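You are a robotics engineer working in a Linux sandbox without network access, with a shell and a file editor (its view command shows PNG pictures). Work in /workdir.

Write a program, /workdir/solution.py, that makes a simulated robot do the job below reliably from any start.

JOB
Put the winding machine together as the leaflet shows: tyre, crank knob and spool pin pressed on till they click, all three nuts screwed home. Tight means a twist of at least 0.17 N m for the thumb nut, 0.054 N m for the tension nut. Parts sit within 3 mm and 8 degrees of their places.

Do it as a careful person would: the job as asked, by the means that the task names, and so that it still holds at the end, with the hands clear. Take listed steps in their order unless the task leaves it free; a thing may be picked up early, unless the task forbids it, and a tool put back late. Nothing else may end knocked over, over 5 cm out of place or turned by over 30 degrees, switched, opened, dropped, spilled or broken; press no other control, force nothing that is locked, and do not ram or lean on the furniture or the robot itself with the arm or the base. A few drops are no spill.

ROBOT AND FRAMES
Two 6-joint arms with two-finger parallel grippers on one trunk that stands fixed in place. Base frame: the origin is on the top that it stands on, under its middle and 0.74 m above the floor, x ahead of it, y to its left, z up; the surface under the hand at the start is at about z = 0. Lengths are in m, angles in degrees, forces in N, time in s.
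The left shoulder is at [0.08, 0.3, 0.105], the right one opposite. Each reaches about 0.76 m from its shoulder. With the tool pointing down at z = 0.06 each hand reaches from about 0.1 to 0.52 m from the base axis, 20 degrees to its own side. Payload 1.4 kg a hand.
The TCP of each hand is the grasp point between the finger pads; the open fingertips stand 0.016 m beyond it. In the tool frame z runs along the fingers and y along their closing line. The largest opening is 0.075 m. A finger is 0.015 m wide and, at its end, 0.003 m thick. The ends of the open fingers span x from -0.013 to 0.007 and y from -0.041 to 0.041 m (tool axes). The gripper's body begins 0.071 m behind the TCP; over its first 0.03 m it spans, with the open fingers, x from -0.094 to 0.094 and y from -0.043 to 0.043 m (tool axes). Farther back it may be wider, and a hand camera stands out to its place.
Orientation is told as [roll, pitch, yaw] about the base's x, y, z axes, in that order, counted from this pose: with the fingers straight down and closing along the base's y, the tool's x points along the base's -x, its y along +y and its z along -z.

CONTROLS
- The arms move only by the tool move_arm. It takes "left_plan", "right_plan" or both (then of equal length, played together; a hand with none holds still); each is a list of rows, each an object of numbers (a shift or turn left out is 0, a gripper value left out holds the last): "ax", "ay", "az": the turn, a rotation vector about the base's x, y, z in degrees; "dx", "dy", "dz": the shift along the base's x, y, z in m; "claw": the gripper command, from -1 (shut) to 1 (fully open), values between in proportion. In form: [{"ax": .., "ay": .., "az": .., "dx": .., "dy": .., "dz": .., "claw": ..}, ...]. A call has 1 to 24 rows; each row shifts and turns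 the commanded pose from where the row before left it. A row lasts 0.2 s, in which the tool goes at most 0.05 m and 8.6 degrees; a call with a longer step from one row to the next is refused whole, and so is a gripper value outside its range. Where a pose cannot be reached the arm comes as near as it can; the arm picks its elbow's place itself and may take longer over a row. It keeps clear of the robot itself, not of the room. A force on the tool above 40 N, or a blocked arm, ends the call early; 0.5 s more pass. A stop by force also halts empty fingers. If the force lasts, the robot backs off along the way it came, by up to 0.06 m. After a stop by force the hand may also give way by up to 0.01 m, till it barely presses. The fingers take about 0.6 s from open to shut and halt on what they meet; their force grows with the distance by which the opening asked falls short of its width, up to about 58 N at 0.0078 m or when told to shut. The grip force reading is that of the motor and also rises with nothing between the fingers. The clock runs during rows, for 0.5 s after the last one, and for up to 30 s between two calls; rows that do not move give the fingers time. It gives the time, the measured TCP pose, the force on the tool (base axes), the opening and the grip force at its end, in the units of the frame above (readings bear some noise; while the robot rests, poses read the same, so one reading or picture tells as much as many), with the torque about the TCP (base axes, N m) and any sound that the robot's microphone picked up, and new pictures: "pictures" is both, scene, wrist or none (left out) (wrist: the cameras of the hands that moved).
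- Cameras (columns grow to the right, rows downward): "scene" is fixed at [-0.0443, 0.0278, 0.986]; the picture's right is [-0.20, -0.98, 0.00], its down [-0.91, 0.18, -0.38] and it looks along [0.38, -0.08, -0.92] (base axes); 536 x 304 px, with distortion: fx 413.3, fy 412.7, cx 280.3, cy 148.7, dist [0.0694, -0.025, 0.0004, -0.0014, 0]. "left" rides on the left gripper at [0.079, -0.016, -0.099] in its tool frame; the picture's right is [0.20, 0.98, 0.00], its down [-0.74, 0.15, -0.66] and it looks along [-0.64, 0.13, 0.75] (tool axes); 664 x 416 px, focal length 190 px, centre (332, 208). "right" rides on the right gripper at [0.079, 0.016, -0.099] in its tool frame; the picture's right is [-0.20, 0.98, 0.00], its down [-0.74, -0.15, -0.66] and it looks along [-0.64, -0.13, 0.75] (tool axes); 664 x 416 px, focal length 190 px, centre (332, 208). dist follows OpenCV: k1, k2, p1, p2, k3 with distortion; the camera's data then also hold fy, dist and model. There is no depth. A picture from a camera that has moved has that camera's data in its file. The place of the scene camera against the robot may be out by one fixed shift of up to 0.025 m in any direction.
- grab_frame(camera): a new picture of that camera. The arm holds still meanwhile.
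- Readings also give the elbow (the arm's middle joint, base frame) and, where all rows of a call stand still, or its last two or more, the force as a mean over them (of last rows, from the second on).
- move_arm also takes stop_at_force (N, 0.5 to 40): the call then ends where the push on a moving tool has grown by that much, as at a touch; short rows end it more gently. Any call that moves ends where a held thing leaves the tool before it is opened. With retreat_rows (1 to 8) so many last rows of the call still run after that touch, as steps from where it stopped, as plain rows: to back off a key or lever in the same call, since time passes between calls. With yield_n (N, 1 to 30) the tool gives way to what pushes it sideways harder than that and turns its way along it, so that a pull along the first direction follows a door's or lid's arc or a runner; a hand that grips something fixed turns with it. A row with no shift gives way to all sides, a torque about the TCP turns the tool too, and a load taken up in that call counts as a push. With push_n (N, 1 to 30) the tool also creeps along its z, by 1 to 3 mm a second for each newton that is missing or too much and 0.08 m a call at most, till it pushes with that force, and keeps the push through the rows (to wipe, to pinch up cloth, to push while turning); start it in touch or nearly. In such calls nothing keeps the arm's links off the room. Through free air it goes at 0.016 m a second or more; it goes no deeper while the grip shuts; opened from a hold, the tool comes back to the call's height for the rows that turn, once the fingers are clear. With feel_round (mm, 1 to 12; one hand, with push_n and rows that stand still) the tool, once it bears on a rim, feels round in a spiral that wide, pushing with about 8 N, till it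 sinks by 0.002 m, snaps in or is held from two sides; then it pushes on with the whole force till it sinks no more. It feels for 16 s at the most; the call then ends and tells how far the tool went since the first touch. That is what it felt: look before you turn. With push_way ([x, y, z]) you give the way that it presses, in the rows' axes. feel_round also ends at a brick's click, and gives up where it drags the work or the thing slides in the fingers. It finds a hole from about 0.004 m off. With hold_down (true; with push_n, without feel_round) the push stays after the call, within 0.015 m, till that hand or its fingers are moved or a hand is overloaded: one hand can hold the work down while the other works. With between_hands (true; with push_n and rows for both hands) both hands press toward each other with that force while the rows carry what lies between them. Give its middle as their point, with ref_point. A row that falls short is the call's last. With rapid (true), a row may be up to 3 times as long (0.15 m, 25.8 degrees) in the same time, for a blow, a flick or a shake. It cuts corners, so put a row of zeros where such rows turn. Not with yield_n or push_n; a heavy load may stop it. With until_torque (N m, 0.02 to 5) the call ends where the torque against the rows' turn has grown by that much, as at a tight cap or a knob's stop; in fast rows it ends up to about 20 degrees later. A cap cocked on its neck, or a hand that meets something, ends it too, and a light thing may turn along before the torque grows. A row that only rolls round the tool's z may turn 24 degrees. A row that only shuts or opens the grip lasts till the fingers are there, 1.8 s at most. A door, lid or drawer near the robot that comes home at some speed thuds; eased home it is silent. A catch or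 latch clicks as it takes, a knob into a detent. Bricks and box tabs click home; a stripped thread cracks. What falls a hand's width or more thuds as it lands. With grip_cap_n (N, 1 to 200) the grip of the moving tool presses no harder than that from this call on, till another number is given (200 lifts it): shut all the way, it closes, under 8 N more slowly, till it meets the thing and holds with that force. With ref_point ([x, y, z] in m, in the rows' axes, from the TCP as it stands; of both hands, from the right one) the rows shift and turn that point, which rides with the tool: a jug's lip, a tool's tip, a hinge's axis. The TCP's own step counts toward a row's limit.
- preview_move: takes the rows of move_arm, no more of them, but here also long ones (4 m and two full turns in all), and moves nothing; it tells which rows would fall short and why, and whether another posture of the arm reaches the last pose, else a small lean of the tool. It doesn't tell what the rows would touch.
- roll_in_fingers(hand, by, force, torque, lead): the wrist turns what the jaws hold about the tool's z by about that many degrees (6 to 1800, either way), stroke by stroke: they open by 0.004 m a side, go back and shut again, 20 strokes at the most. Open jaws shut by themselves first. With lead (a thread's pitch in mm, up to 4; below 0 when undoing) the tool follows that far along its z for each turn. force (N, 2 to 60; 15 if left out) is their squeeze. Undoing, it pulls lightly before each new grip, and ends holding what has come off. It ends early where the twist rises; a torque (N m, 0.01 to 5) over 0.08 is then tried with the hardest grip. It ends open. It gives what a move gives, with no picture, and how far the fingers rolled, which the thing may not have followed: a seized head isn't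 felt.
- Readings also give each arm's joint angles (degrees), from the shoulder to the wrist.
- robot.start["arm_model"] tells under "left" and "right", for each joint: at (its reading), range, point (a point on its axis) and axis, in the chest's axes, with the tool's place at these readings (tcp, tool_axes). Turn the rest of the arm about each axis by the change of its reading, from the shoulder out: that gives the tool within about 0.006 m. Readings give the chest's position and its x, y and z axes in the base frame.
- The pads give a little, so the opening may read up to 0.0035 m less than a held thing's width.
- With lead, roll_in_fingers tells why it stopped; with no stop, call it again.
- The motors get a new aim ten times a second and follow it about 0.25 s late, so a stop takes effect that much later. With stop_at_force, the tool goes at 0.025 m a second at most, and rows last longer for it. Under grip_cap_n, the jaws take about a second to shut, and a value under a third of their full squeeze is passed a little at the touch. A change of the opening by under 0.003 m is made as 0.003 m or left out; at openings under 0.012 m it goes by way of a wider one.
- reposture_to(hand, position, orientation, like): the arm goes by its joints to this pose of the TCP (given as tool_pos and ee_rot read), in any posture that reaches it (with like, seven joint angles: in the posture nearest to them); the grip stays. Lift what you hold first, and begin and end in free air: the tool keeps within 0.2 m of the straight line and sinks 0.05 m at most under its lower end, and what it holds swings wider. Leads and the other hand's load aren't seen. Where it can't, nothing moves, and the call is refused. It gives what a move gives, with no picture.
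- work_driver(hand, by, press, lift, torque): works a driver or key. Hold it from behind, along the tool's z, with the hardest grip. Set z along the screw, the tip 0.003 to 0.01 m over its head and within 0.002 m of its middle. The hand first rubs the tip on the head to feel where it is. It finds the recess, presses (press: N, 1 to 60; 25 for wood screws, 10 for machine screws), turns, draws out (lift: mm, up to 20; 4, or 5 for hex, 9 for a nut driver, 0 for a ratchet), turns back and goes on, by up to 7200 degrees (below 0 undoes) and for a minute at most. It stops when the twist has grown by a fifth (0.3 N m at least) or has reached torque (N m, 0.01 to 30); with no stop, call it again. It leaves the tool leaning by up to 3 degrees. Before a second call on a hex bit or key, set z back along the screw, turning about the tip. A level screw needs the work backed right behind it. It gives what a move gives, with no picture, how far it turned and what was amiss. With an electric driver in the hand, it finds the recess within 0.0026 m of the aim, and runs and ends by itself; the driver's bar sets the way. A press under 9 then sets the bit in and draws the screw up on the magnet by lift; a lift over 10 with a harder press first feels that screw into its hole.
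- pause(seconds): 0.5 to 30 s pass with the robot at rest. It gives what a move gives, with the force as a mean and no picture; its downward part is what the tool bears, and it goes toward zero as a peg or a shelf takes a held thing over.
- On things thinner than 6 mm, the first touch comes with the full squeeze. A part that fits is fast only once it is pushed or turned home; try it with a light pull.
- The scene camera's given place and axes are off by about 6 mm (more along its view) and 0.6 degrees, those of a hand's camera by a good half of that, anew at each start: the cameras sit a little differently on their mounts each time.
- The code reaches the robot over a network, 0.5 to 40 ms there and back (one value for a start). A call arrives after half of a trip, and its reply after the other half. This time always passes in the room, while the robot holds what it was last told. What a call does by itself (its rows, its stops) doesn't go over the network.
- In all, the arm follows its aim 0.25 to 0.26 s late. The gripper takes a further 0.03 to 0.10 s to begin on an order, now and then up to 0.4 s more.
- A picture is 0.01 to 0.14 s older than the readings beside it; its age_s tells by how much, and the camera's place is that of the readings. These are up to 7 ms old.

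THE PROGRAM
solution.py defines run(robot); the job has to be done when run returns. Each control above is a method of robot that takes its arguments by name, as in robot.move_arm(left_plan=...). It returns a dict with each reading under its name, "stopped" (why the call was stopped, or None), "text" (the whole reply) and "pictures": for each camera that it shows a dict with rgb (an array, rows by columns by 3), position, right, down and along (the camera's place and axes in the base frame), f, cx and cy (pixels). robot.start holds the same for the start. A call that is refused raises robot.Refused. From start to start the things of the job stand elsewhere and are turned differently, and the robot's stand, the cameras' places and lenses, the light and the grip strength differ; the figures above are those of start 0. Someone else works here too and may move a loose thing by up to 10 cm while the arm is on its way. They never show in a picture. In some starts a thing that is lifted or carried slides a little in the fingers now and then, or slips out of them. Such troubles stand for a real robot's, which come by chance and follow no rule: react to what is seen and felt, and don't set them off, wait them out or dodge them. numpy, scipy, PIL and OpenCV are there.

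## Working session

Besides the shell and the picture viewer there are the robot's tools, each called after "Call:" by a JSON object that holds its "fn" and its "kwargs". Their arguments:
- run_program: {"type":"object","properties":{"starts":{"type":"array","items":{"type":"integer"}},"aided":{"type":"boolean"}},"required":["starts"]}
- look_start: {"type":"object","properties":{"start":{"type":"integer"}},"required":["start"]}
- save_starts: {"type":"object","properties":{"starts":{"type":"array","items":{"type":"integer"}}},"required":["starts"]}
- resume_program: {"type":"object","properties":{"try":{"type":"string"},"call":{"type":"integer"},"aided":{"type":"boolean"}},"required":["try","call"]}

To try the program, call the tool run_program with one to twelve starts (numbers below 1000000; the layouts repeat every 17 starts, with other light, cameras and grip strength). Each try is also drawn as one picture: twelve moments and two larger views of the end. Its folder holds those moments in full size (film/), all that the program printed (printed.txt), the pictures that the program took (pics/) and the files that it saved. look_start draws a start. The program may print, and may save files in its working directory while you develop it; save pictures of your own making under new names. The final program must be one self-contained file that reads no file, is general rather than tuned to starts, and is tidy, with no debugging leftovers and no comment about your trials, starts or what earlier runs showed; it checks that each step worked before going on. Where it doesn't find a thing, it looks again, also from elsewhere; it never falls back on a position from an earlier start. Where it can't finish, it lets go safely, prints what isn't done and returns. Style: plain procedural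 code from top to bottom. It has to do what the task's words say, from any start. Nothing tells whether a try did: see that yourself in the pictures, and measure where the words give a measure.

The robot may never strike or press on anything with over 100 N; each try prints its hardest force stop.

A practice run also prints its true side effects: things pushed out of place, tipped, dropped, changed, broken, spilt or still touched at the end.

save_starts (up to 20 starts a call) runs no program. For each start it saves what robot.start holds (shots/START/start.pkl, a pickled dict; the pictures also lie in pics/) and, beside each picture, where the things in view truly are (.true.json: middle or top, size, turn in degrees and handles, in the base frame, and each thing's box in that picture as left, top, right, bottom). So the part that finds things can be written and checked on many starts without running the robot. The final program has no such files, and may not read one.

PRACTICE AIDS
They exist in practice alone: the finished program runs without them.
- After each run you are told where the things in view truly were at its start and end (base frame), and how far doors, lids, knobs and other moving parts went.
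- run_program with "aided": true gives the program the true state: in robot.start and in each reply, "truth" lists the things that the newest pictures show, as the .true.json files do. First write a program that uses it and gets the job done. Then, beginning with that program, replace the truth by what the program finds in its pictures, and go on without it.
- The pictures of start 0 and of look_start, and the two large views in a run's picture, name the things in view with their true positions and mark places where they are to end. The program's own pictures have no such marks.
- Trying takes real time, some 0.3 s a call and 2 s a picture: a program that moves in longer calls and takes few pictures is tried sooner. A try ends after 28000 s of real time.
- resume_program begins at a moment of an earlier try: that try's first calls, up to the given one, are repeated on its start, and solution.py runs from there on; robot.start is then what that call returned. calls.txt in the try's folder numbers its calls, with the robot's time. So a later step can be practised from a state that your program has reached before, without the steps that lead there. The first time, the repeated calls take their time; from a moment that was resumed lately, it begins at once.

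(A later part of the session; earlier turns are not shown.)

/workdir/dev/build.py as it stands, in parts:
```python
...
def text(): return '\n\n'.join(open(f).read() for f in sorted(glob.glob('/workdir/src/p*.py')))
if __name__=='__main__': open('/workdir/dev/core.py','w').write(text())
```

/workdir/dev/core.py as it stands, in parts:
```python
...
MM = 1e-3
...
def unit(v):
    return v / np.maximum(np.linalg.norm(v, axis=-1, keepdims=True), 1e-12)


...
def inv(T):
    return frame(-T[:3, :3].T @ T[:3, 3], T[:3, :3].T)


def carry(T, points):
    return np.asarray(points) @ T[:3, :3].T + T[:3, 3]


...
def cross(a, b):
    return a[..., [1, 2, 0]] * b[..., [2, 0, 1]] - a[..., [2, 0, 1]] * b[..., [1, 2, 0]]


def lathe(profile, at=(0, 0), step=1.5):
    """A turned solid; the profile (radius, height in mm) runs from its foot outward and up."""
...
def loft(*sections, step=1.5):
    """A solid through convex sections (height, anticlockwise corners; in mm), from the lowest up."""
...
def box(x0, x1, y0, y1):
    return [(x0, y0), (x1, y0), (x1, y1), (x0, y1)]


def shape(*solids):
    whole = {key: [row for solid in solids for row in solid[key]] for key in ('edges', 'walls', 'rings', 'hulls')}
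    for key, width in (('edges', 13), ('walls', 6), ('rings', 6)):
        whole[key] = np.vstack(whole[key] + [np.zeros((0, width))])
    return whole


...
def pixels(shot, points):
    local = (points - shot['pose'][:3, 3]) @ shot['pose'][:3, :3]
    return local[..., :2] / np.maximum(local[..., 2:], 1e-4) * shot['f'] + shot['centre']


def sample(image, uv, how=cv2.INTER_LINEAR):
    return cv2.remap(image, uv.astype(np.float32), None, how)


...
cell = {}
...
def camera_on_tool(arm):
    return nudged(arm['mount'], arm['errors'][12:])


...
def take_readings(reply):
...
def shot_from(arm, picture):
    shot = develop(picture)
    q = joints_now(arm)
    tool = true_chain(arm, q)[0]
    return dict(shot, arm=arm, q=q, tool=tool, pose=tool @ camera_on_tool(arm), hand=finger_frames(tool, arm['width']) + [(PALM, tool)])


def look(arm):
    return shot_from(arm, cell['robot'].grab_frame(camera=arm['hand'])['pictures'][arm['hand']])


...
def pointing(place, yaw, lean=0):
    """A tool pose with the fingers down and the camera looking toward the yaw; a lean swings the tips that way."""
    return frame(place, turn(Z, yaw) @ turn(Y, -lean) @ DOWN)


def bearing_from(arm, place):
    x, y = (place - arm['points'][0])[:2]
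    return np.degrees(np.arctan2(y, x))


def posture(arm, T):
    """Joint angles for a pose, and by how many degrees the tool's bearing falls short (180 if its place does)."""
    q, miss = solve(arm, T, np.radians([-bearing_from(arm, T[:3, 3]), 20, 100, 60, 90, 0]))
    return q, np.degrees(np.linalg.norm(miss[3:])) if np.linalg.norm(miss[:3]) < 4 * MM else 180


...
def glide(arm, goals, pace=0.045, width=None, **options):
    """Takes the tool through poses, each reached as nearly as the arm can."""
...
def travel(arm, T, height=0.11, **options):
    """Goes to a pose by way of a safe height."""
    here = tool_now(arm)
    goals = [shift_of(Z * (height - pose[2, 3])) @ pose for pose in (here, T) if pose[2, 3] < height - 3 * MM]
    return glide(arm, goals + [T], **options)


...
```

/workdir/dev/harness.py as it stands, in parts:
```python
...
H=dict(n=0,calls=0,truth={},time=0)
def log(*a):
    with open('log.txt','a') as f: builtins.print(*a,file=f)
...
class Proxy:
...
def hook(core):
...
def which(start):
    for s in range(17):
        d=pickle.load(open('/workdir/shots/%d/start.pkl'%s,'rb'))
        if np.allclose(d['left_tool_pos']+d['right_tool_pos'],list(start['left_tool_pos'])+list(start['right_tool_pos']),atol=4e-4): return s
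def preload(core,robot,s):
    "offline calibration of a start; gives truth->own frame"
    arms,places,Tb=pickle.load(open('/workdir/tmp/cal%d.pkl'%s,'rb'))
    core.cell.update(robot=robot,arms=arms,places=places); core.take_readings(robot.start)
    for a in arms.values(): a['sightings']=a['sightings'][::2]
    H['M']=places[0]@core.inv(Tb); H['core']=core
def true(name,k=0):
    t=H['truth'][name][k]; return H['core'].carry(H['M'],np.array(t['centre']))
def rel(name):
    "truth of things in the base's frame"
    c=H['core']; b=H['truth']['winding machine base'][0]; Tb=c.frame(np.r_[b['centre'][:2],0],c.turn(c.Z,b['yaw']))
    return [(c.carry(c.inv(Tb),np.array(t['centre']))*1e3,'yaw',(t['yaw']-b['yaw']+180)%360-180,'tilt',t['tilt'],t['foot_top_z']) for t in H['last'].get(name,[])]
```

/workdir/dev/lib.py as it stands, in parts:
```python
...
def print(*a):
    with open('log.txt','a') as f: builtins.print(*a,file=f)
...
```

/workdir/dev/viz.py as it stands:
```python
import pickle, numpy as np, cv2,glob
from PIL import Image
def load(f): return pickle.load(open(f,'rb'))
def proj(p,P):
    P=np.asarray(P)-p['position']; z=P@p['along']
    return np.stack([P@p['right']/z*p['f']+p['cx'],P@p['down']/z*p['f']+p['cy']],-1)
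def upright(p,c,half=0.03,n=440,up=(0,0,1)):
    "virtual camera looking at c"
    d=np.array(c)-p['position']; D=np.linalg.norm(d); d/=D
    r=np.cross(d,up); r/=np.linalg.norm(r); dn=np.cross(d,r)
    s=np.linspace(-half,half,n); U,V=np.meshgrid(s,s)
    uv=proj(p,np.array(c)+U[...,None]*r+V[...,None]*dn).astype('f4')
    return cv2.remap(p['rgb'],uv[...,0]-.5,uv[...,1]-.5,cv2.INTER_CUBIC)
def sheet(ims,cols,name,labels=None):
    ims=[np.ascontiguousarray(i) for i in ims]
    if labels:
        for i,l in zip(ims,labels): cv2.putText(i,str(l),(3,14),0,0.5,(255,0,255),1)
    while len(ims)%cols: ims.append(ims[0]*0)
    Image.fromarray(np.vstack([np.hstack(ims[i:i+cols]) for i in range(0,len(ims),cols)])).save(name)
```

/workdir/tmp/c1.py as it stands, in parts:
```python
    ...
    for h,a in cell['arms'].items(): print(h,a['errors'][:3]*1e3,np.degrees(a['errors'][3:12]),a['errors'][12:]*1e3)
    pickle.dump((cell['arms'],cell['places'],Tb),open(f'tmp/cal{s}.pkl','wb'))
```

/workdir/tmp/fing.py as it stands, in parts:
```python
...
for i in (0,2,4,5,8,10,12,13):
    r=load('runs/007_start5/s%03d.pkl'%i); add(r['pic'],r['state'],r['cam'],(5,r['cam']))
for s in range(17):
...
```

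```bash
cd /workdir; cat runs/010_start5/log.txt runs/010_start0/log.txt
```

```text
  #1 t1.8 l  n6 d[-132.4  -62.1  -22. ] c40 -> p[266.3 233.8  88.4] F[0 1 2] T[0.0, 0.02, -0.02] w40.0 g0  
  #2 t2.5 l  n1 d[-1.3  0.3 -1.9] -> p[263.7 235.3  85.5] F[ 5 -1  2] T[0.01, 0.06, 0.04] w40.0 g0  
  #3 t3.2 l  n1 d[ 1.3 -1.1  1. ] -> p[263.6 234.5  85.7] F[-1  0 -1] T[0.01, -0.02, 0.01] w40.0 g0  
  #4 t3.9 l  n1 d[ 1.4 -0.4  0.9] -> p[266.1 233.8  87.4] F[-1  0 -1] T[0.06, -0.04, 0.0] w40.0 g0  
  shot 0 l
  #6 t4.7 l  n1 d[ -0.6  -0.3 -40.7] -> p[265.9 233.9  48.9] F[ 1 -2  2] T[0.05, 0.07, 0.06] w40.0 g0  
  #7 t5.4 l  n1 d[-0.9  0.1 -3. ] -> p[265.2 233.2  45.2] F[ 0 -1  0] T[0.01, 0.0, -0.04] w40.0 g0  
  shot 1 l
  #9 t7.8 l  n1 d[0. 0. 0.] c0 {'grip_cap_n': 25}-> p[263.8 233.5  44.3] F[-2  0  1] T[0.02, 0.03, 0.01] w10.8 g28  
  shot 2 l
  #11 t10.8 l  n12 d[  -4.6 -266.4   26.8] -> p[261.7 -34.9  72. ] F[ 5 -8  4] T[0.01, 0.04, 0.0] w10.8 g29  
  #12 t11.5 l  n1 d[-2.8  1.8 -0.4] -> p[259.6 -35.2  71.8] F[ 5 -7  4] T[0.1, 0.06, -0.05] w10.8 g28  
  #13 t12.2 l  n1 d[-0.7  2.  -0. ] -> p[257.6 -31.1  70.6] F[ 2 -4  1] T[-0.02, 0.02, -0.06] w10.8 g29  
  #14 t12.9 l  n1 d[ 1.3 -1.5  1.4] -> p[257.8 -31.2  70.4] F[-1  3 -1] T[-0.03, 0.02, 0.03] w10.8 g28  
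  #15 t13.7 l  n1 d[ 1.2 -1.5  1.5] -> p[258.7 -32.1  71.8] F[-1  3  0] T[-0.02, 0.0, -0.01] w10.8 g28  
  shot 3 l
[-0.8  0.7 -0.2  2.2  4.8 -0.5]
  shot 4 l
  #18 t14.5 l  n1 d[-0. -0. -2.] -> p[259.9 -32.3  71.5] F[ 2 -4  1] T[0.05, 0.04, 0.05] w10.8 g29  
foot 29.43982396083942 [0.7 0.1]
  #19 t15.2 l  n1 d[-0. -0. -2.] -> p[259.7 -32.3  69.8] F[0 0 1] T[0.05, 0.02, 0.0] w10.8 g28  
foot 28.32541214102347 [0.6 0.1]
  #20 t15.9 l  n1 d[-0. -0. -2.] -> p[259.  -32.1  67.8] F[0 0 1] T[0.05, 0.05, 0.0] w10.8 g29  
foot 26.53237640974355 [0.2 0.2]
  #21 t16.7 l  n1 d[-0. -0. -2.] -> p[258.9 -32.1  66.2] F[1 0 0] T[-0.01, 0.02, 0.06] w10.8 g29  
foot 24.98424657536239 [0.1 0.3]
  #22 t17.4 l  n1 d[-0. -0. -2.] -> p[259.  -32.1  64.1] F[0 0 0] T[0.01, 0.05, 0.07] w10.8 g28  
foot 22.84850360570833 [0.2 0.3]
  #23 t18.1 l  n1 d[-0. -0. -2.] -> p[258.4 -32.5  62.8] F[ 1 -1  0] T[0.03, 0.04, 0.03] w10.8 g28  
foot 21.558238082095485 [-0.2  0. ]
  #24 t18.8 l  n1 d[-0. -0. -2.] -> p[258.9 -32.3  60.6] F[1 0 1] T[0.07, 0.03, 0.04] w10.8 g29  
foot 19.45982596382501 [0.2 0.2]
  #25 t19.6 l  n1 d[-0. -0. -2.] -> p[259.2 -32.   58.6] F[ 0 -1  0] T[0.03, 0.05, 0.02] w10.8 g29  
foot 17.41844074449391 [0.4 0.4]
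  #26 t20.3 l  n1 d[-0. -0. -2.] -> p[258.6 -32.4  56.3] F[0 1 1] T[0.06, 0.05, 0.03] w10.8 g28  
foot 15.14743327987387 [-0.   0.2]
  #27 t21.1 l  n1 d[-0. -0. -2.] -> p[259.4 -32.   55.2] F[ 3 -5  2] T[0.06, 0.07, 0.03] w10.8 g28  
foot 14.080521713757905 [0.5 0.5]
  #28 t21.8 l  n1 d[-0. -0. -2.] -> p[258.9 -32.3  54.9] F[ 2 -2  3] T[0.05, 0.02, 0.0] w10.8 g28  
foot 13.881408276510527 [0.2 0.3]
  #29 t22.5 l  n1 d[-0. -0. -2.] -> p[259.  -32.4  54.8] F[ 3 -3  5] T[0.03, 0.05, 0.04] w10.8 g28  
foot 13.81156452327776 [0.3 0.2]
  shot 5 l
[(array([-25.4, -22.6,  37. ]), 'yaw', 127.0, 'tilt', 0, [0.014, 0.06])]
  #31 t23.3 l  n1 d[0. 0. 0.] c30 -> p[259.7 -34.5  54.9] F[ 1 -3  1] T[0.02, 0.02, -0.02] w29.8 g0  
  #32 t24.0 l  n1 d[ 0.1  0.7 40. ] -> p[258.6 -32.3  86.8] F[ 1  0 -3] T[-0.06, -0.08, -0.02] w29.8 g0  
  shot 6 l
[(array([-25.4, -22.6,  37. ]), 'yaw', 127.0, 'tilt', 0, [0.014, 0.06])]
(array([ 0.9,  0.5,  1.5,  1.1,  1.6, -0.8]), np.float64(0.0005503864625752643))
  #1 t3.8 l  n16 d[ -92.9 -266.6  -35.4] -> p[299.8  29.   75.6] F[0 0 2] T[0.06, 0.05, 0.01] w75.1 g0  
  #2 t4.5 l  n1 d[-0.1  1.1 -2.2] -> p[299.5  30.6  73. ] F[1 1 2] T[0.01, 0.03, -0.02] w75.1 g0  
  shot 0 l
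  #4 t5.4 l  n1 d[ -0.2  -0.4 -39.4] -> p[300.5  30.5  34.2] F[ 2 -3  2] T[0.05, 0.03, 0.03] w75.1 g0  
  shot 1 l
  #6 t6.9 l  n1 d[0. 0. 0.] c0 -> p[299.9  30.7  32.2] F[ 0  0 -1] T[-0.03, -0.07, 0.01] w57.1 g58  
  shot 2 l
  #8 t9.4 l  n9 d[-79.2  -2.6   2.2] -> p[232.3  53.6  35.3] F[11  5 -1] T[-0.56, 1.26, -0.05] w57.2 g58  
  shot 3 l
[{'name': 'winding machine base', 'centre': [0.239, 0.029, 0.027], 'size': [0.204, 0.132, 0.053], 'yaw': -153.0, 'tilt': 0, 'foot_top_z': [0.0, 0.053]}]
  #10 t11.4 l  n7 d[-11.8 -24.8  10.1] -> p[215.9  36.4  35.8] F[9 2 0] T[-0.13, 0.49, 0.25] w57.2 g58  
  shot 4 l
[{'name': 'winding machine base', 'centre': [0.223, 0.013, 0.027], 'size': [0.204, 0.132, 0.053], 'yaw': -151.0, 'tilt': 0, 'foot_top_z': [0.0, 0.053]}]
  #12 t12.7 l  n2 d[ 4.4 -8.5 -0.5] -> p[216.1  36.2  35.6] F[8 0 1] T[0.16, 0.26, -0.1] w57.2 g58  
  #13 t13.6 l  n1 d[0. 0. 0.] c75 -> p[214.1   1.9  35.7] F[ 1  1 -1] T[0.09, -0.01, -0.05] w75.1 g0  
  #14 t16.4 l  n11 d[ 76.7 302.6  88.7] -> p[291.9 296.4 133.3] F[ 4 -1  2] T[-0.02, -0.01, 0.07] w75.1 g0  
  shot 5 l
```

```bash
cd /workdir
cat > dev/mont.py <<'E'
import sys;sys.path.insert(0,'/workdir/dev')
from viz import *
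# usage: mont.py run cols half k n1 n2 ...   crops round the fingertips
d=sys.argv[1]; cols,half,k=int(sys.argv[2]),int(sys.argv[3]),float(sys.argv[4]); ims=[];lab=[]
for n in sys.argv[5:]:
    dd=d
    if ':' in n: dd,n=n.split(':')
    im=cv2.imread('/workdir/runs/%s/sh/%03d.png'%(dd,int(n)))[::-1,::-1,::-1]
    if half: im=im[max(0,228-half):228+half,332-half:332+half]
    ims.append(cv2.resize(im,None,fx=k,fy=k,interpolation=cv2.INTER_CUBIC)); lab.append(n)
sheet(ims,cols,'/workdir/tmp/a.png',lab)
E
python dev/mont.py 010_start5 3 70 3.5 0 1 2 3 5 6
```

```text
(no output)
```

View /workdir/tmp/a.png

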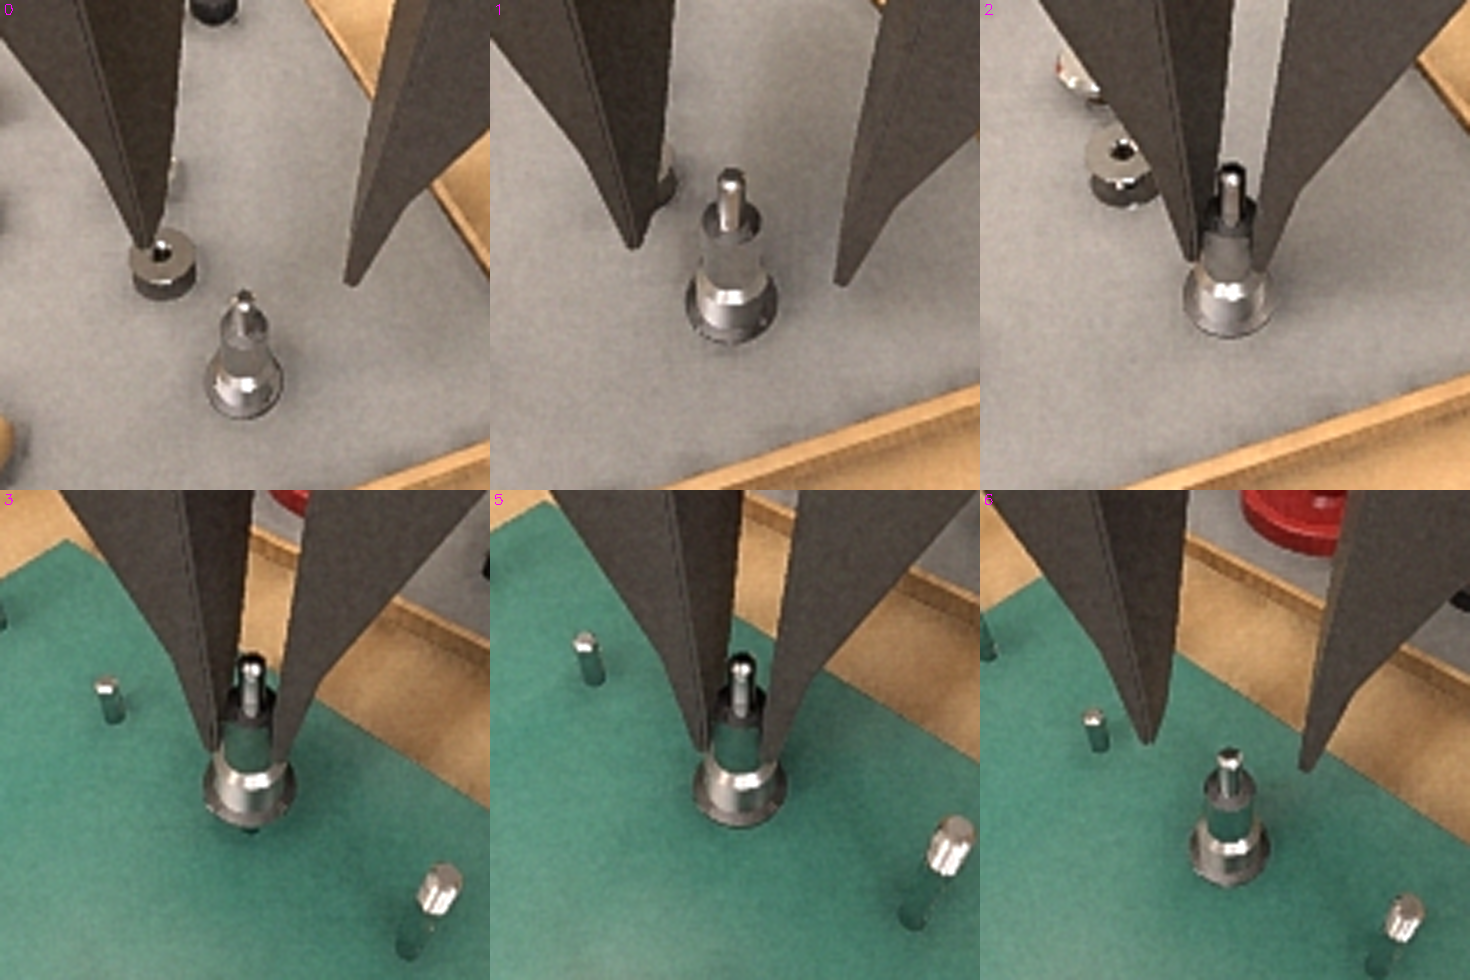

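```bash
cd /workdir; cat > tmp/sv.py <<'E'
import sys;sys.path.insert(0,'dev')
from core import *
from viz import *
np.set_printoptions(precision=1,suppress=True,linewidth=170)
def shots_of(run,s,idx):
    arms,places,Tb=load(f'tmp/cal{s}.pkl'); cell.update(arms=arms,places=places); M=places[0]@inv(Tb); out=[]
    for i in idx:
        r=load(f'runs/{run}/s%03d.pkl'%i); take_readings(r['state']); arms[r['cam']]['slack']*=0
        sh=shot_from(arms[r['cam']],r['pic']); sh.pop('edges'); sh['tag']=r['tag']; sh['i']=i
        sh['truth']=[dict(t,c=carry(M,np.array(t['centre'])),yaw=t['yaw']+np.degrees(np.arctan2(M[1,0],M[0,0]))) for t in r['truth']]; out.append(sh)
    return out
def upview(sh,c,half=0.03,n=480,grid=True):
    "picture on the vertical plane through c that faces the camera"
    d=c-sh['pose'][:3,3]; r=unit(np.cross(d,Z)); s=np.linspace(-half,half,n); U,V=np.meshgrid(s,-s)
    im=sample(sh['image'],pixels(sh,c+U[...,None]*r+V[...,None]*Z),cv2.INTER_CUBIC).clip(0,255); im=(255*(im/255)**0.75).astype('u1')
    for z in range(0,70,5):
        y=int((c[2]+half-z*MM)/2/half*n); cv2.line(im,(0,y),(12,y),(0,0,255)); cv2.putText(im,str(z),(14,y+4),0,0.4,(0,0,255))
    for x in range(-40,41,5):
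        u=int((x*MM+half)/2/half*n); cv2.line(im,(u,n-1),(u,n-(20 if x==0 else 10)),(0,0,255))
    return im
if __name__=='__main__':
    ims=[];lab=[]
    for sh in shots_of('007_start5',5,[20,23,24,26,28,29,30,31,32,33,38,40,41,42,44,46]):
        ts=[t for t in sh['truth'] if t['name']==sh['tag']]
        if not ts: print('none',sh['tag']); continue
        t=min(ts,key=lambda t:np.linalg.norm(pixels(sh,t['c'])-[332,208])); print(sh['i'],t['name'],t['size'],t['tilt'],t['foot_top_z'])
        ims.append(upview(sh,t['c'],0.045 if max(t['size'])>0.06 else 0.028 if max(t['size'])>0.03 else 0.018,400)); lab.append(sh['tag'])
    sheet(ims,4,'tmp/a.png',lab)
E
python tmp/sv.py; python - <<'E'
import pickle,glob
for f in sorted(glob.glob('/workdir/runs/005_start0/s*.pkl')):
    r=pickle.load(open(f,'rb')); print(f[-7:-4],r['cam'][0],r['tag'],end='; ')
E
```

```text
20 winder spindle [0.022, 0.021, 0.046] 0 [0.006, 0.052]
23 tension disc [0.026, 0.026, 0.006] 0 [0.013, 0.019]
24 tension nut [0.022, 0.022, 0.014] 0 [0.006, 0.02]
26 winder spool [0.028, 0.027, 0.043] 0 [0.006, 0.049]
28 steel bobbin [0.02, 0.02, 0.012] 0 [0.006, 0.018]
29 steel bobbin [0.02, 0.02, 0.012] 0 [0.006, 0.018]
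30 crank knob [0.017, 0.017, 0.028] 89 [0.006, 0.023]
31 crank knob [0.017, 0.017, 0.028] 89 [0.006, 0.023]
none spool pin
none spool pin
38 drive wheel [0.076, 0.076, 0.046] 0 [0.006, 0.052]
40 crank arm [0.045, 0.019, 0.019] 0 [0.006, 0.025]
41 crank arm [0.045, 0.019, 0.019] 0 [0.006, 0.025]
42 thumb nut [0.025, 0.025, 0.014] 0 [0.006, 0.02]
44 spacer [0.016, 0.015, 0.02] 0 [0.006, 0.026]
46 bearing bar [0.182, 0.03, 0.008] 0 [0.013, 0.021]
000 l winder spindle; 001 l tension disc; 002 l tension nut; 003 l winder spool; 004 l rubber tyre; 005 l pin; 006 l base; 007 l base; 008 l top; 009 l top; 010 l top; 011 l top; 012 l top; 013 r drive wheel; 014 r crank arm; 015 r thumb nut; 016 r spacer; 017 r bearing bar; 018 r base; 019 r base; 
```

View /workdir/tmp/a.png

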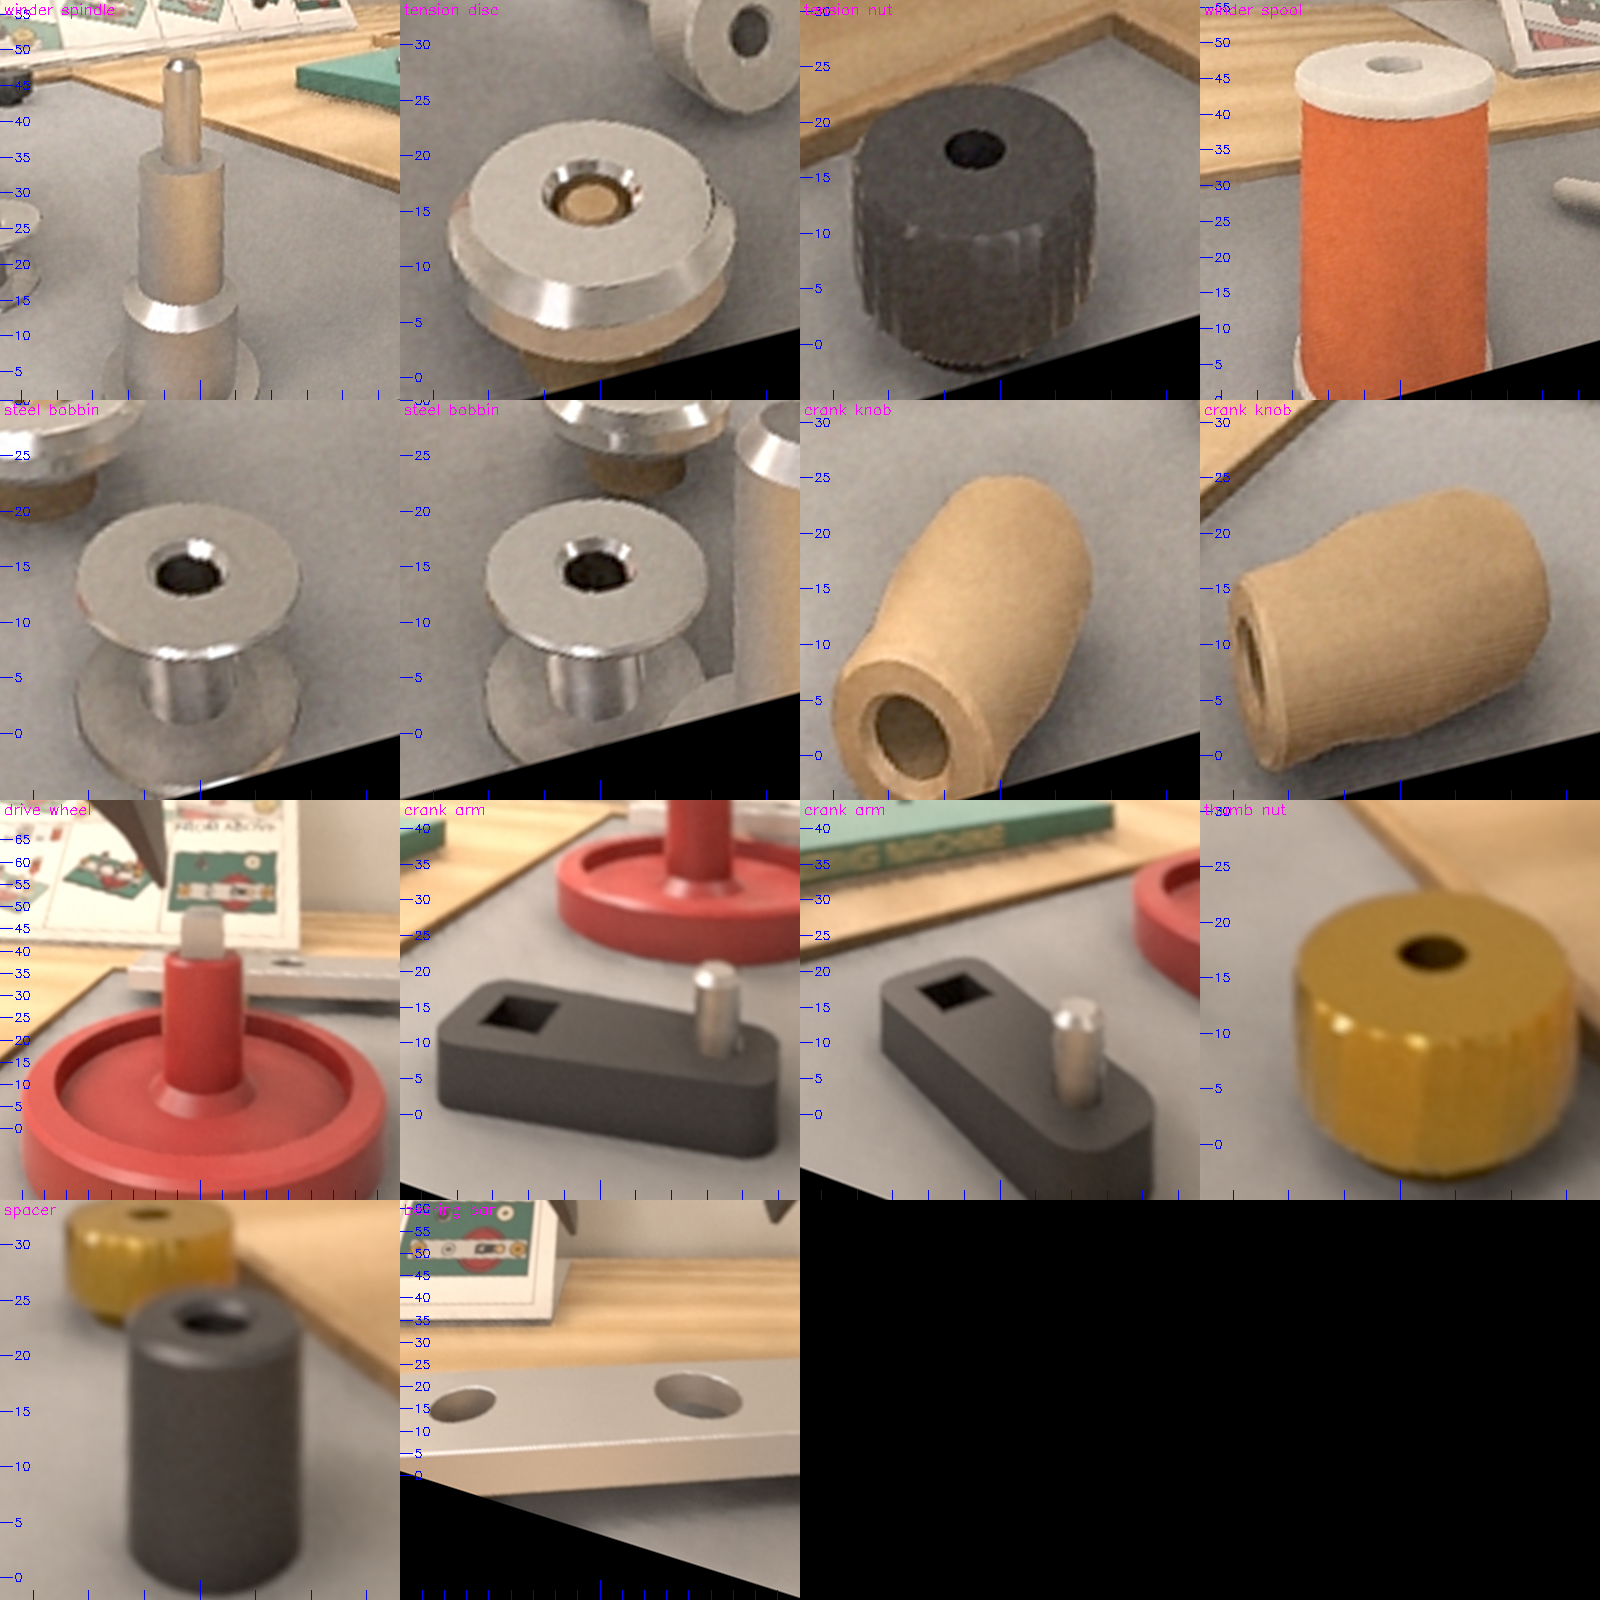

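```bash
cd /workdir; cat > dev/partmodels.py <<'E'
from geo import *
def prof(*pts): return shape(lathe(list(pts)))
def rounded(x0,x1,w0,w1,c):
    k=c*0.3
    return [(x0,-w0+c),(x0+k,-w0+k),(x0+c,-w0),(x1-c,-w1),(x1-k,-w1+k),(x1,-w1+c),(x1,w1-c),(x1-k,w1-k),(x1-c,w1),(x0+c,w0),(x0+k,w0-k),(x0,w0-c)]
def hole(r,z0,z1,at):
    s=lathe([(r,z1),(r,z0),(r+3,z0),(r+3,z1)],at); s['edges']=s['edges'][:1]; s['walls']=[]; s['rings']=[]; return s
def sqhole(a,z):
    s=loft((z-1,box(-a,a,-a,a)),(z,box(-a,a,-a,a))); e=np.array(s['edges']); e=e[abs(e[:,2]-z*MM)<1e-6]; e[:,6:9]*=-1; s['edges']=[e]; s['hulls']=[]; return s
M={
'winder spindle':(dict(fr=10.5,ft=1.5,sr=8,st=11.5,ct=14.5,br=6,bt=32,pr=2.5,h=46),lambda p:prof((0,0),(p['fr'],0),(p['fr'],p['ft']),(p['sr'],p['ft']),(p['sr'],p['st']),(p['br'],p['ct']),(p['br'],p['bt']),(p['pr'],p['bt']),(p['pr'],p['h']-1.2),(p['pr']-1,p['h']),(0,p['h']))),
'tension disc':(dict(r=13,f=10.7,hr=4.5,hi=3.6,h=6),lambda p:prof((p['hr'],0),(p['f'],0),(p['r'],p['h']/2),(p['f'],p['h']),(p['hr'],p['h']),(p['hi'],p['h']-1),(p['hi'],1))),
'tension nut':(dict(r=11,cr=7,ct=3.5,hr=2.6,h=14),lambda p:prof((p['hr'],0),(p['cr'],0),(p['cr'],p['ct']),(p['r'],p['ct']),(p['r'],p['h']),(p['hr'],p['h']))),
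'thumb nut':(dict(r=12.5,cr=8,ct=4,hr=3.1,h=14),lambda p:prof((p['hr'],0),(p['cr'],0),(p['cr'],p['ct']),(p['r'],p['ct']),(p['r'],p['h']),(p['hr'],p['h']))),
'winder spool':(dict(r=14,t=2.5,br=13,hr=4,h=43),lambda p:prof((p['hr'],0),(p['r'],0),(p['r'],p['t']),(p['br'],p['t']),(p['br'],p['h']-p['t']),(p['r'],p['h']-p['t']),(p['r'],p['h']),(p['hr'],p['h']))),
'steel bobbin':(dict(r=10,t=1,br=4.3,hr=3,h=12),lambda p:prof((p['hr'],0),(p['r'],0),(p['r'],p['t']),(p['br'],p['t']),(p['br'],p['h']-p['t']),(p['r'],p['h']-p['t']),(p['r'],p['h']),(p['hr'],p['h']))),
'spacer':(dict(r=7.75,hr=3.3,h=20),lambda p:prof((p['hr'],0),(p['r'],0),(p['r'],p['h']),(p['hr'],p['h']))),
'rubber tyre':(dict(r=13,hr=8,c=1.5,h=10),lambda p:prof((p['hr'],0),(p['r']-p['c'],0),(p['r'],p['c']),(p['r'],p['h']-p['c']),(p['r']-p['c'],p['h']),(p['hr'],p['h']))),
'drive wheel':(dict(r=38,t=11,ri=31,w=5,cr=11.5,ct=8,br=8.5,bt=36,a=4,h=46),lambda p:shape(lathe([(0,0),(p['r'],0),(p['r'],p['t']),(p['ri'],p['t']),(p['ri'],p['w']),(p['cr'],p['w']),(p['br'],p['ct']),(p['br'],p['bt']),(0,p['bt'])]),loft((p['bt'],box(-p['a'],p['a'],-p['a'],p['a'])),(p['h']-1.5,box(-p['a'],p['a'],-p['a'],p['a'])),(p['h'],box(1-p['a'],p['a']-1,1-p['a'],p['a']-1))))),
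'crank arm':(dict(x0=-9.5,x1=35.5,w0=9.5,w1=7.5,c=5,t=9,a=4.3,px=28,pr=3,h=19),lambda p:shape(loft((0,rounded(p['x0'],p['x1'],p['w0'],p['w1'],p['c'])),(p['t'],rounded(p['x0'],p['x1'],p['w0'],p['w1'],p['c']))),sqhole(p['a'],p['t']),lathe([(0,p['t']),(p['pr'],p['t']),(p['pr'],p['h']-1.2),(p['pr']-1,p['h']),(0,p['h'])],(p['px'],0)))),
'bearing bar':(dict(l=91,w=15,h=8,r0=3.4,r1=6.5,r2=9,x0=-77,x1=-30.5,x2=21.1,x3=77),lambda p:shape(loft((0,box(-p['l'],p['l'],-p['w'],p['w'])),(p['h'],box(-p['l'],p['l'],-p['w'],p['w'])),step=2.5),*[hole(p[r],0,p['h'],(p[x],0)) for r,x in(('r0','x0'),('r1','x1'),('r2','x2'),('r0','x3'))])),
'crank knob':(dict(hr=3.7,r0=7,r1=6.6,z1=5,r2=8.3,z2=14,r3=8.3,z3=23,r4=5.5,h=28),lambda p:prof((p['hr'],0),(p['r0'],0),(p['r1'],p['z1']),(p['r2'],p['z2']),(p['r3'],p['z3']),(p['r4'],p['h']),(0,p['h']),(0,10),(p['hr'],10))),
'spool pin':(dict(hr=3.2,r=8.5,t=12,pr=3,h=55),lambda p:prof((p['hr'],0),(p['r'],0),(p['r'],p['t']),(p['pr'],p['t']),(p['pr'],p['h']-3),(p['pr']-1.5,p['h']),(0,p['h']),(0,9),(p['hr'],9))),
}
E
cat > solution.py <<'E'
import sys; sys.path.insert(0,'/workdir/dev')
from harness import *
import core; hook(core)
from core import *
def run(robot):
    s=which(robot.start); preload(core,Proxy(robot),s)
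    for h,names in(('left',('winder spindle','tension disc','tension nut','winder spool','steel bobbin','crank knob','rubber tyre','spool pin')),('right',('drive wheel','crank arm','thumb nut','spacer','bearing bar'))):
        A=cell['arms'][h]
        for n in names:
            if n not in H['truth']: log('no',n); continue
            c=true(n); az=bearing_from(A,c)
            for da,lean,d in((-75,0,0),(-25,28,0),(25,15,0),(75,0,0),(0,-25,0)):
                T=pointing((0,0,0),az+da,lean); cam=T@camera_on_tool(A)
                dist=0.135
                while True:
                    T[:3,3]=c-dist*(cam[:3,2]*0.92-cam[:3,1]*0.4)-cam[:3,3]
                    if T[2,3]>0.08: break
                    dist+=0.005
                if posture(A,T)[1]>15 or np.hypot(*(T@camera_on_tool(A))[:2,3]-A['points'][0][:2])<0.13: log('skip',n,da); continue
                glide(A,[T]); log('VIEW',n,H['n']); look(A)
        travel(A,pointing((0.3,0.3*A['side'],0.12),0))
    pickle.dump(H['truth'],open('truth.pkl','wb'))
E
```

```text
(no output)
```

Call:
{"fn": "run_program", "kwargs": {"starts": [5,0,9], "aided": true}}

```text
start 5: the program ran to its end; ended at 125 s after 96 calls; force stops 0; side effects: none; picture: runs/011_start5/film.png
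truly, at the start (base frame, m): winding machine base middle [0.289, -0.004, 0.027], turned 1.0 degrees; winder spindle middle [0.267, 0.238, 0.029], turned 157.0 degrees; drive wheel middle [0.344, -0.18, 0.029], turned -87.0 degrees; spacer middle [0.339, -0.293, 0.016], turned 83.0 degrees; spacer middle [0.262, -0.321, 0.016], turned 92.0 degrees; bearing bar middle [0.427, -0.23, 0.017], turned -87.0 degrees; crank arm middle [0.264, -0.182, 0.016], turned -87.0 degrees; steel bobbin middle [0.309, 0.251, 0.012], turned -163.0 degrees; tension disc middle [0.347, 0.312, 0.016], turned -90.0 degrees; tension disc middle [0.347, 0.25, 0.016], turned -90.0 degrees; winder spool middle [0.403, 0.311, 0.028], turned 162.0 degrees; rubber tyre middle [0.14, 0.257, 0.005], turned -83.0 degrees; thumb nut middle [0.279, -0.259, 0.013], turned -87.0 degrees; thumb nut middle [0.313, -0.331, 0.013], turned -6.0 degrees; crank knob middle [0.264, 0.312, 0.014], turned 144.0 degrees; tension nut middle [0.437, 0.198, 0.013], turned -73.0 degrees
truly, at the end (base frame, m): winding machine base middle [0.289, -0.004, 0.027], turned 1.0 degrees; winder spindle middle [0.267, 0.238, 0.029], turned 157.0 degrees; drive wheel middle [0.344, -0.18, 0.029], turned -87.0 degrees; spacer middle [0.29, -0.306, 0.016], turned 82.0 degrees; spacer middle [0.262, -0.321, 0.016], turned 92.0 degrees; bearing bar middle [0.427, -0.23, 0.017], turned -87.0 degrees; crank arm middle [0.264, -0.182, 0.016], turned -87.0 degrees; steel bobbin middle [0.309, 0.251, 0.012], turned -163.0 degrees; tension disc middle [0.347, 0.312, 0.016], turned -90.0 degrees; tension disc middle [0.347, 0.25, 0.016], turned -90.0 degrees; winder spool middle [0.403, 0.311, 0.028], turned 162.0 degrees;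 rubber tyre middle [0.14, 0.257, 0.005], turned -83.0 degrees; thumb nut middle [0.279, -0.259, 0.013], turned -87.0 degrees; thumb nut middle [0.313, -0.331, 0.013], turned -6.0 degrees; crank knob middle [0.264, 0.312, 0.014], turned 144.0 degrees; tension nut middle [0.437, 0.198, 0.013], turned -73.0 degrees

start 0: the program ran to its end; ended at 129 s after 97 calls; force stops 0; side effects: none; picture: runs/011_start0/film.png
truly, at the start (base frame, m): winding machine base middle [0.291, 0.002, 0.027], turned 171.0 degrees; winder spindle middle [0.354, 0.2, 0.029], turned -93.0 degrees; drive wheel middle [0.383, -0.184, 0.029], turned -102.0 degrees; spacer middle [0.492, -0.346, 0.008], turned 81.0 degrees; spacer middle [0.401, -0.282, 0.016], turned -31.0 degrees; bearing bar middle [0.449, -0.255, 0.017], turned -102.0 degrees; crank arm middle [0.305, -0.165, 0.016], turned -102.0 degrees; steel bobbin middle [0.165, 0.195, 0.006], turned -102.0 degrees; tension disc middle [0.36, 0.324, 0.016], turned -93.0 degrees; tension disc middle [0.357, 0.262, 0.016], turned -93.0 degrees; winder spool middle [0.404, 0.332, 0.028], turned 17.0 degrees; rubber tyre middle [0.29, 0.225, 0.011], turned -76.0 degrees; thumb nut middle [0.313, -0.301, 0.013], turned 9.0 degrees; thumb nut middle [0.342, -0.263, 0.013], turned 164.0 degrees; crank knob middle [0.159, 0.249, 0.008], turned 117.0 degrees; tension nut middle [0.403, 0.208, 0.013], turned -9.0 degrees
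truly, at the end (base frame, m): winding machine base middle [0.291, 0.002, 0.027], turned 171.0 degrees; winder spindle middle [0.354, 0.2, 0.029], turned -93.0 degrees; drive wheel middle [0.383, -0.184, 0.029], turned -102.0 degrees; spacer middle [0.492, -0.346, 0.008], turned 81.0 degrees; spacer middle [0.401, -0.282, 0.016], turned -31.0 degrees; bearing bar middle [0.449, -0.255, 0.017], turned -102.0 degrees; crank arm middle [0.305, -0.165, 0.016], turned -102.0 degrees; steel bobbin middle [0.165, 0.195, 0.006], turned -102.0 degrees; tension disc middle [0.36, 0.324, 0.016], turned -93.0 degrees; tension disc middle [0.357, 0.262, 0.016], turned -93.0 degrees; winder spool middle [0.404, 0.332, 0.028], turned 17.0 degrees; rubber tyre middle [0.29, 0.225, 0.011], turned -76.0 degrees; thumb nut middle [0.313, -0.301, 0.013], turned 9.0 degrees; thumb nut middle [0.342, -0.263, 0.013], turned 164.0 degrees; crank knob middle [0.159, 0.249, 0.008], turned 117.0 degrees; tension nut middle [0.403, 0.208, 0.013], turned -9.0 degrees

start 9: the program ran to its end; ended at 110 s after 86 calls; force stops 0; side effects: none; picture: runs/011_start9/film.png
truly, at the start (base frame, m): winding machine base middle [0.299, 0.013, 0.027], turned 150.0 degrees; winder spindle middle [0.361, 0.185, 0.029], turned -87.0 degrees; drive wheel middle [0.337, -0.168, 0.029], turned 55.0 degrees; spacer middle [0.322, -0.259, 0.016], turned -5.0 degrees; spacer middle [0.386, -0.278, 0.016], turned 104.0 degrees; bearing bar middle [0.432, -0.231, 0.017], turned -86.0 degrees; crank arm middle [0.248, -0.209, 0.016], turned -58.0 degrees; steel bobbin middle [0.139, 0.244, 0.006], turned -136.0 degrees; tension disc middle [0.355, 0.309, 0.016], turned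 -87.0 degrees; tension disc middle [0.358, 0.247, 0.016], turned -87.0 degrees; winder spool middle [0.454, 0.324, 0.028], turned 118.0 degrees; rubber tyre middle [0.136, 0.199, 0.005], turned 87.0 degrees; thumb nut middle [0.284, -0.262, 0.013], turned -86.0 degrees; thumb nut middle [0.294, -0.309, 0.013], turned -33.0 degrees; crank knob middle [0.172, 0.31, 0.008], turned 136.0 degrees; tension nut middle [0.266, 0.159, 0.013], turned 24.0 degrees
truly, at the end (base frame, m): winding machine base middle [0.299, 0.013, 0.027], turned 150.0 degrees; winder spindle middle [0.361, 0.185, 0.029], turned -87.0 degrees; drive wheel middle [0.337, -0.168, 0.029], turned 55.0 degrees; spacer middle [0.322, -0.259, 0.016], turned -5.0 degrees; spacer middle [0.386, -0.278, 0.016], turned 104.0 degrees; bearing bar middle [0.432, -0.231, 0.017], turned -86.0 degrees; crank arm middle [0.248, -0.209, 0.016], turned -58.0 degrees; steel bobbin middle [0.139, 0.244, 0.006], turned -136.0 degrees; tension disc middle [0.355, 0.309, 0.016], turned -87.0 degrees; tension disc middle [0.358, 0.247, 0.016], turned -87.0 degrees; winder spool middle [0.454, 0.324, 0.028], turned 118.0 degrees; rubber tyre middle [0.136, 0.199, 0.005], turned 87.0 degrees; thumb nut middle [0.284, -0.262, 0.013], turned -86.0 degrees; thumb nut middle [0.294, -0.309, 0.013], turned -33.0 degrees; crank knob middle [0.172, 0.31, 0.008], turned 136.0 degrees; tension nut middle [0.266, 0.159, 0.013], turned 24.0 degrees
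```

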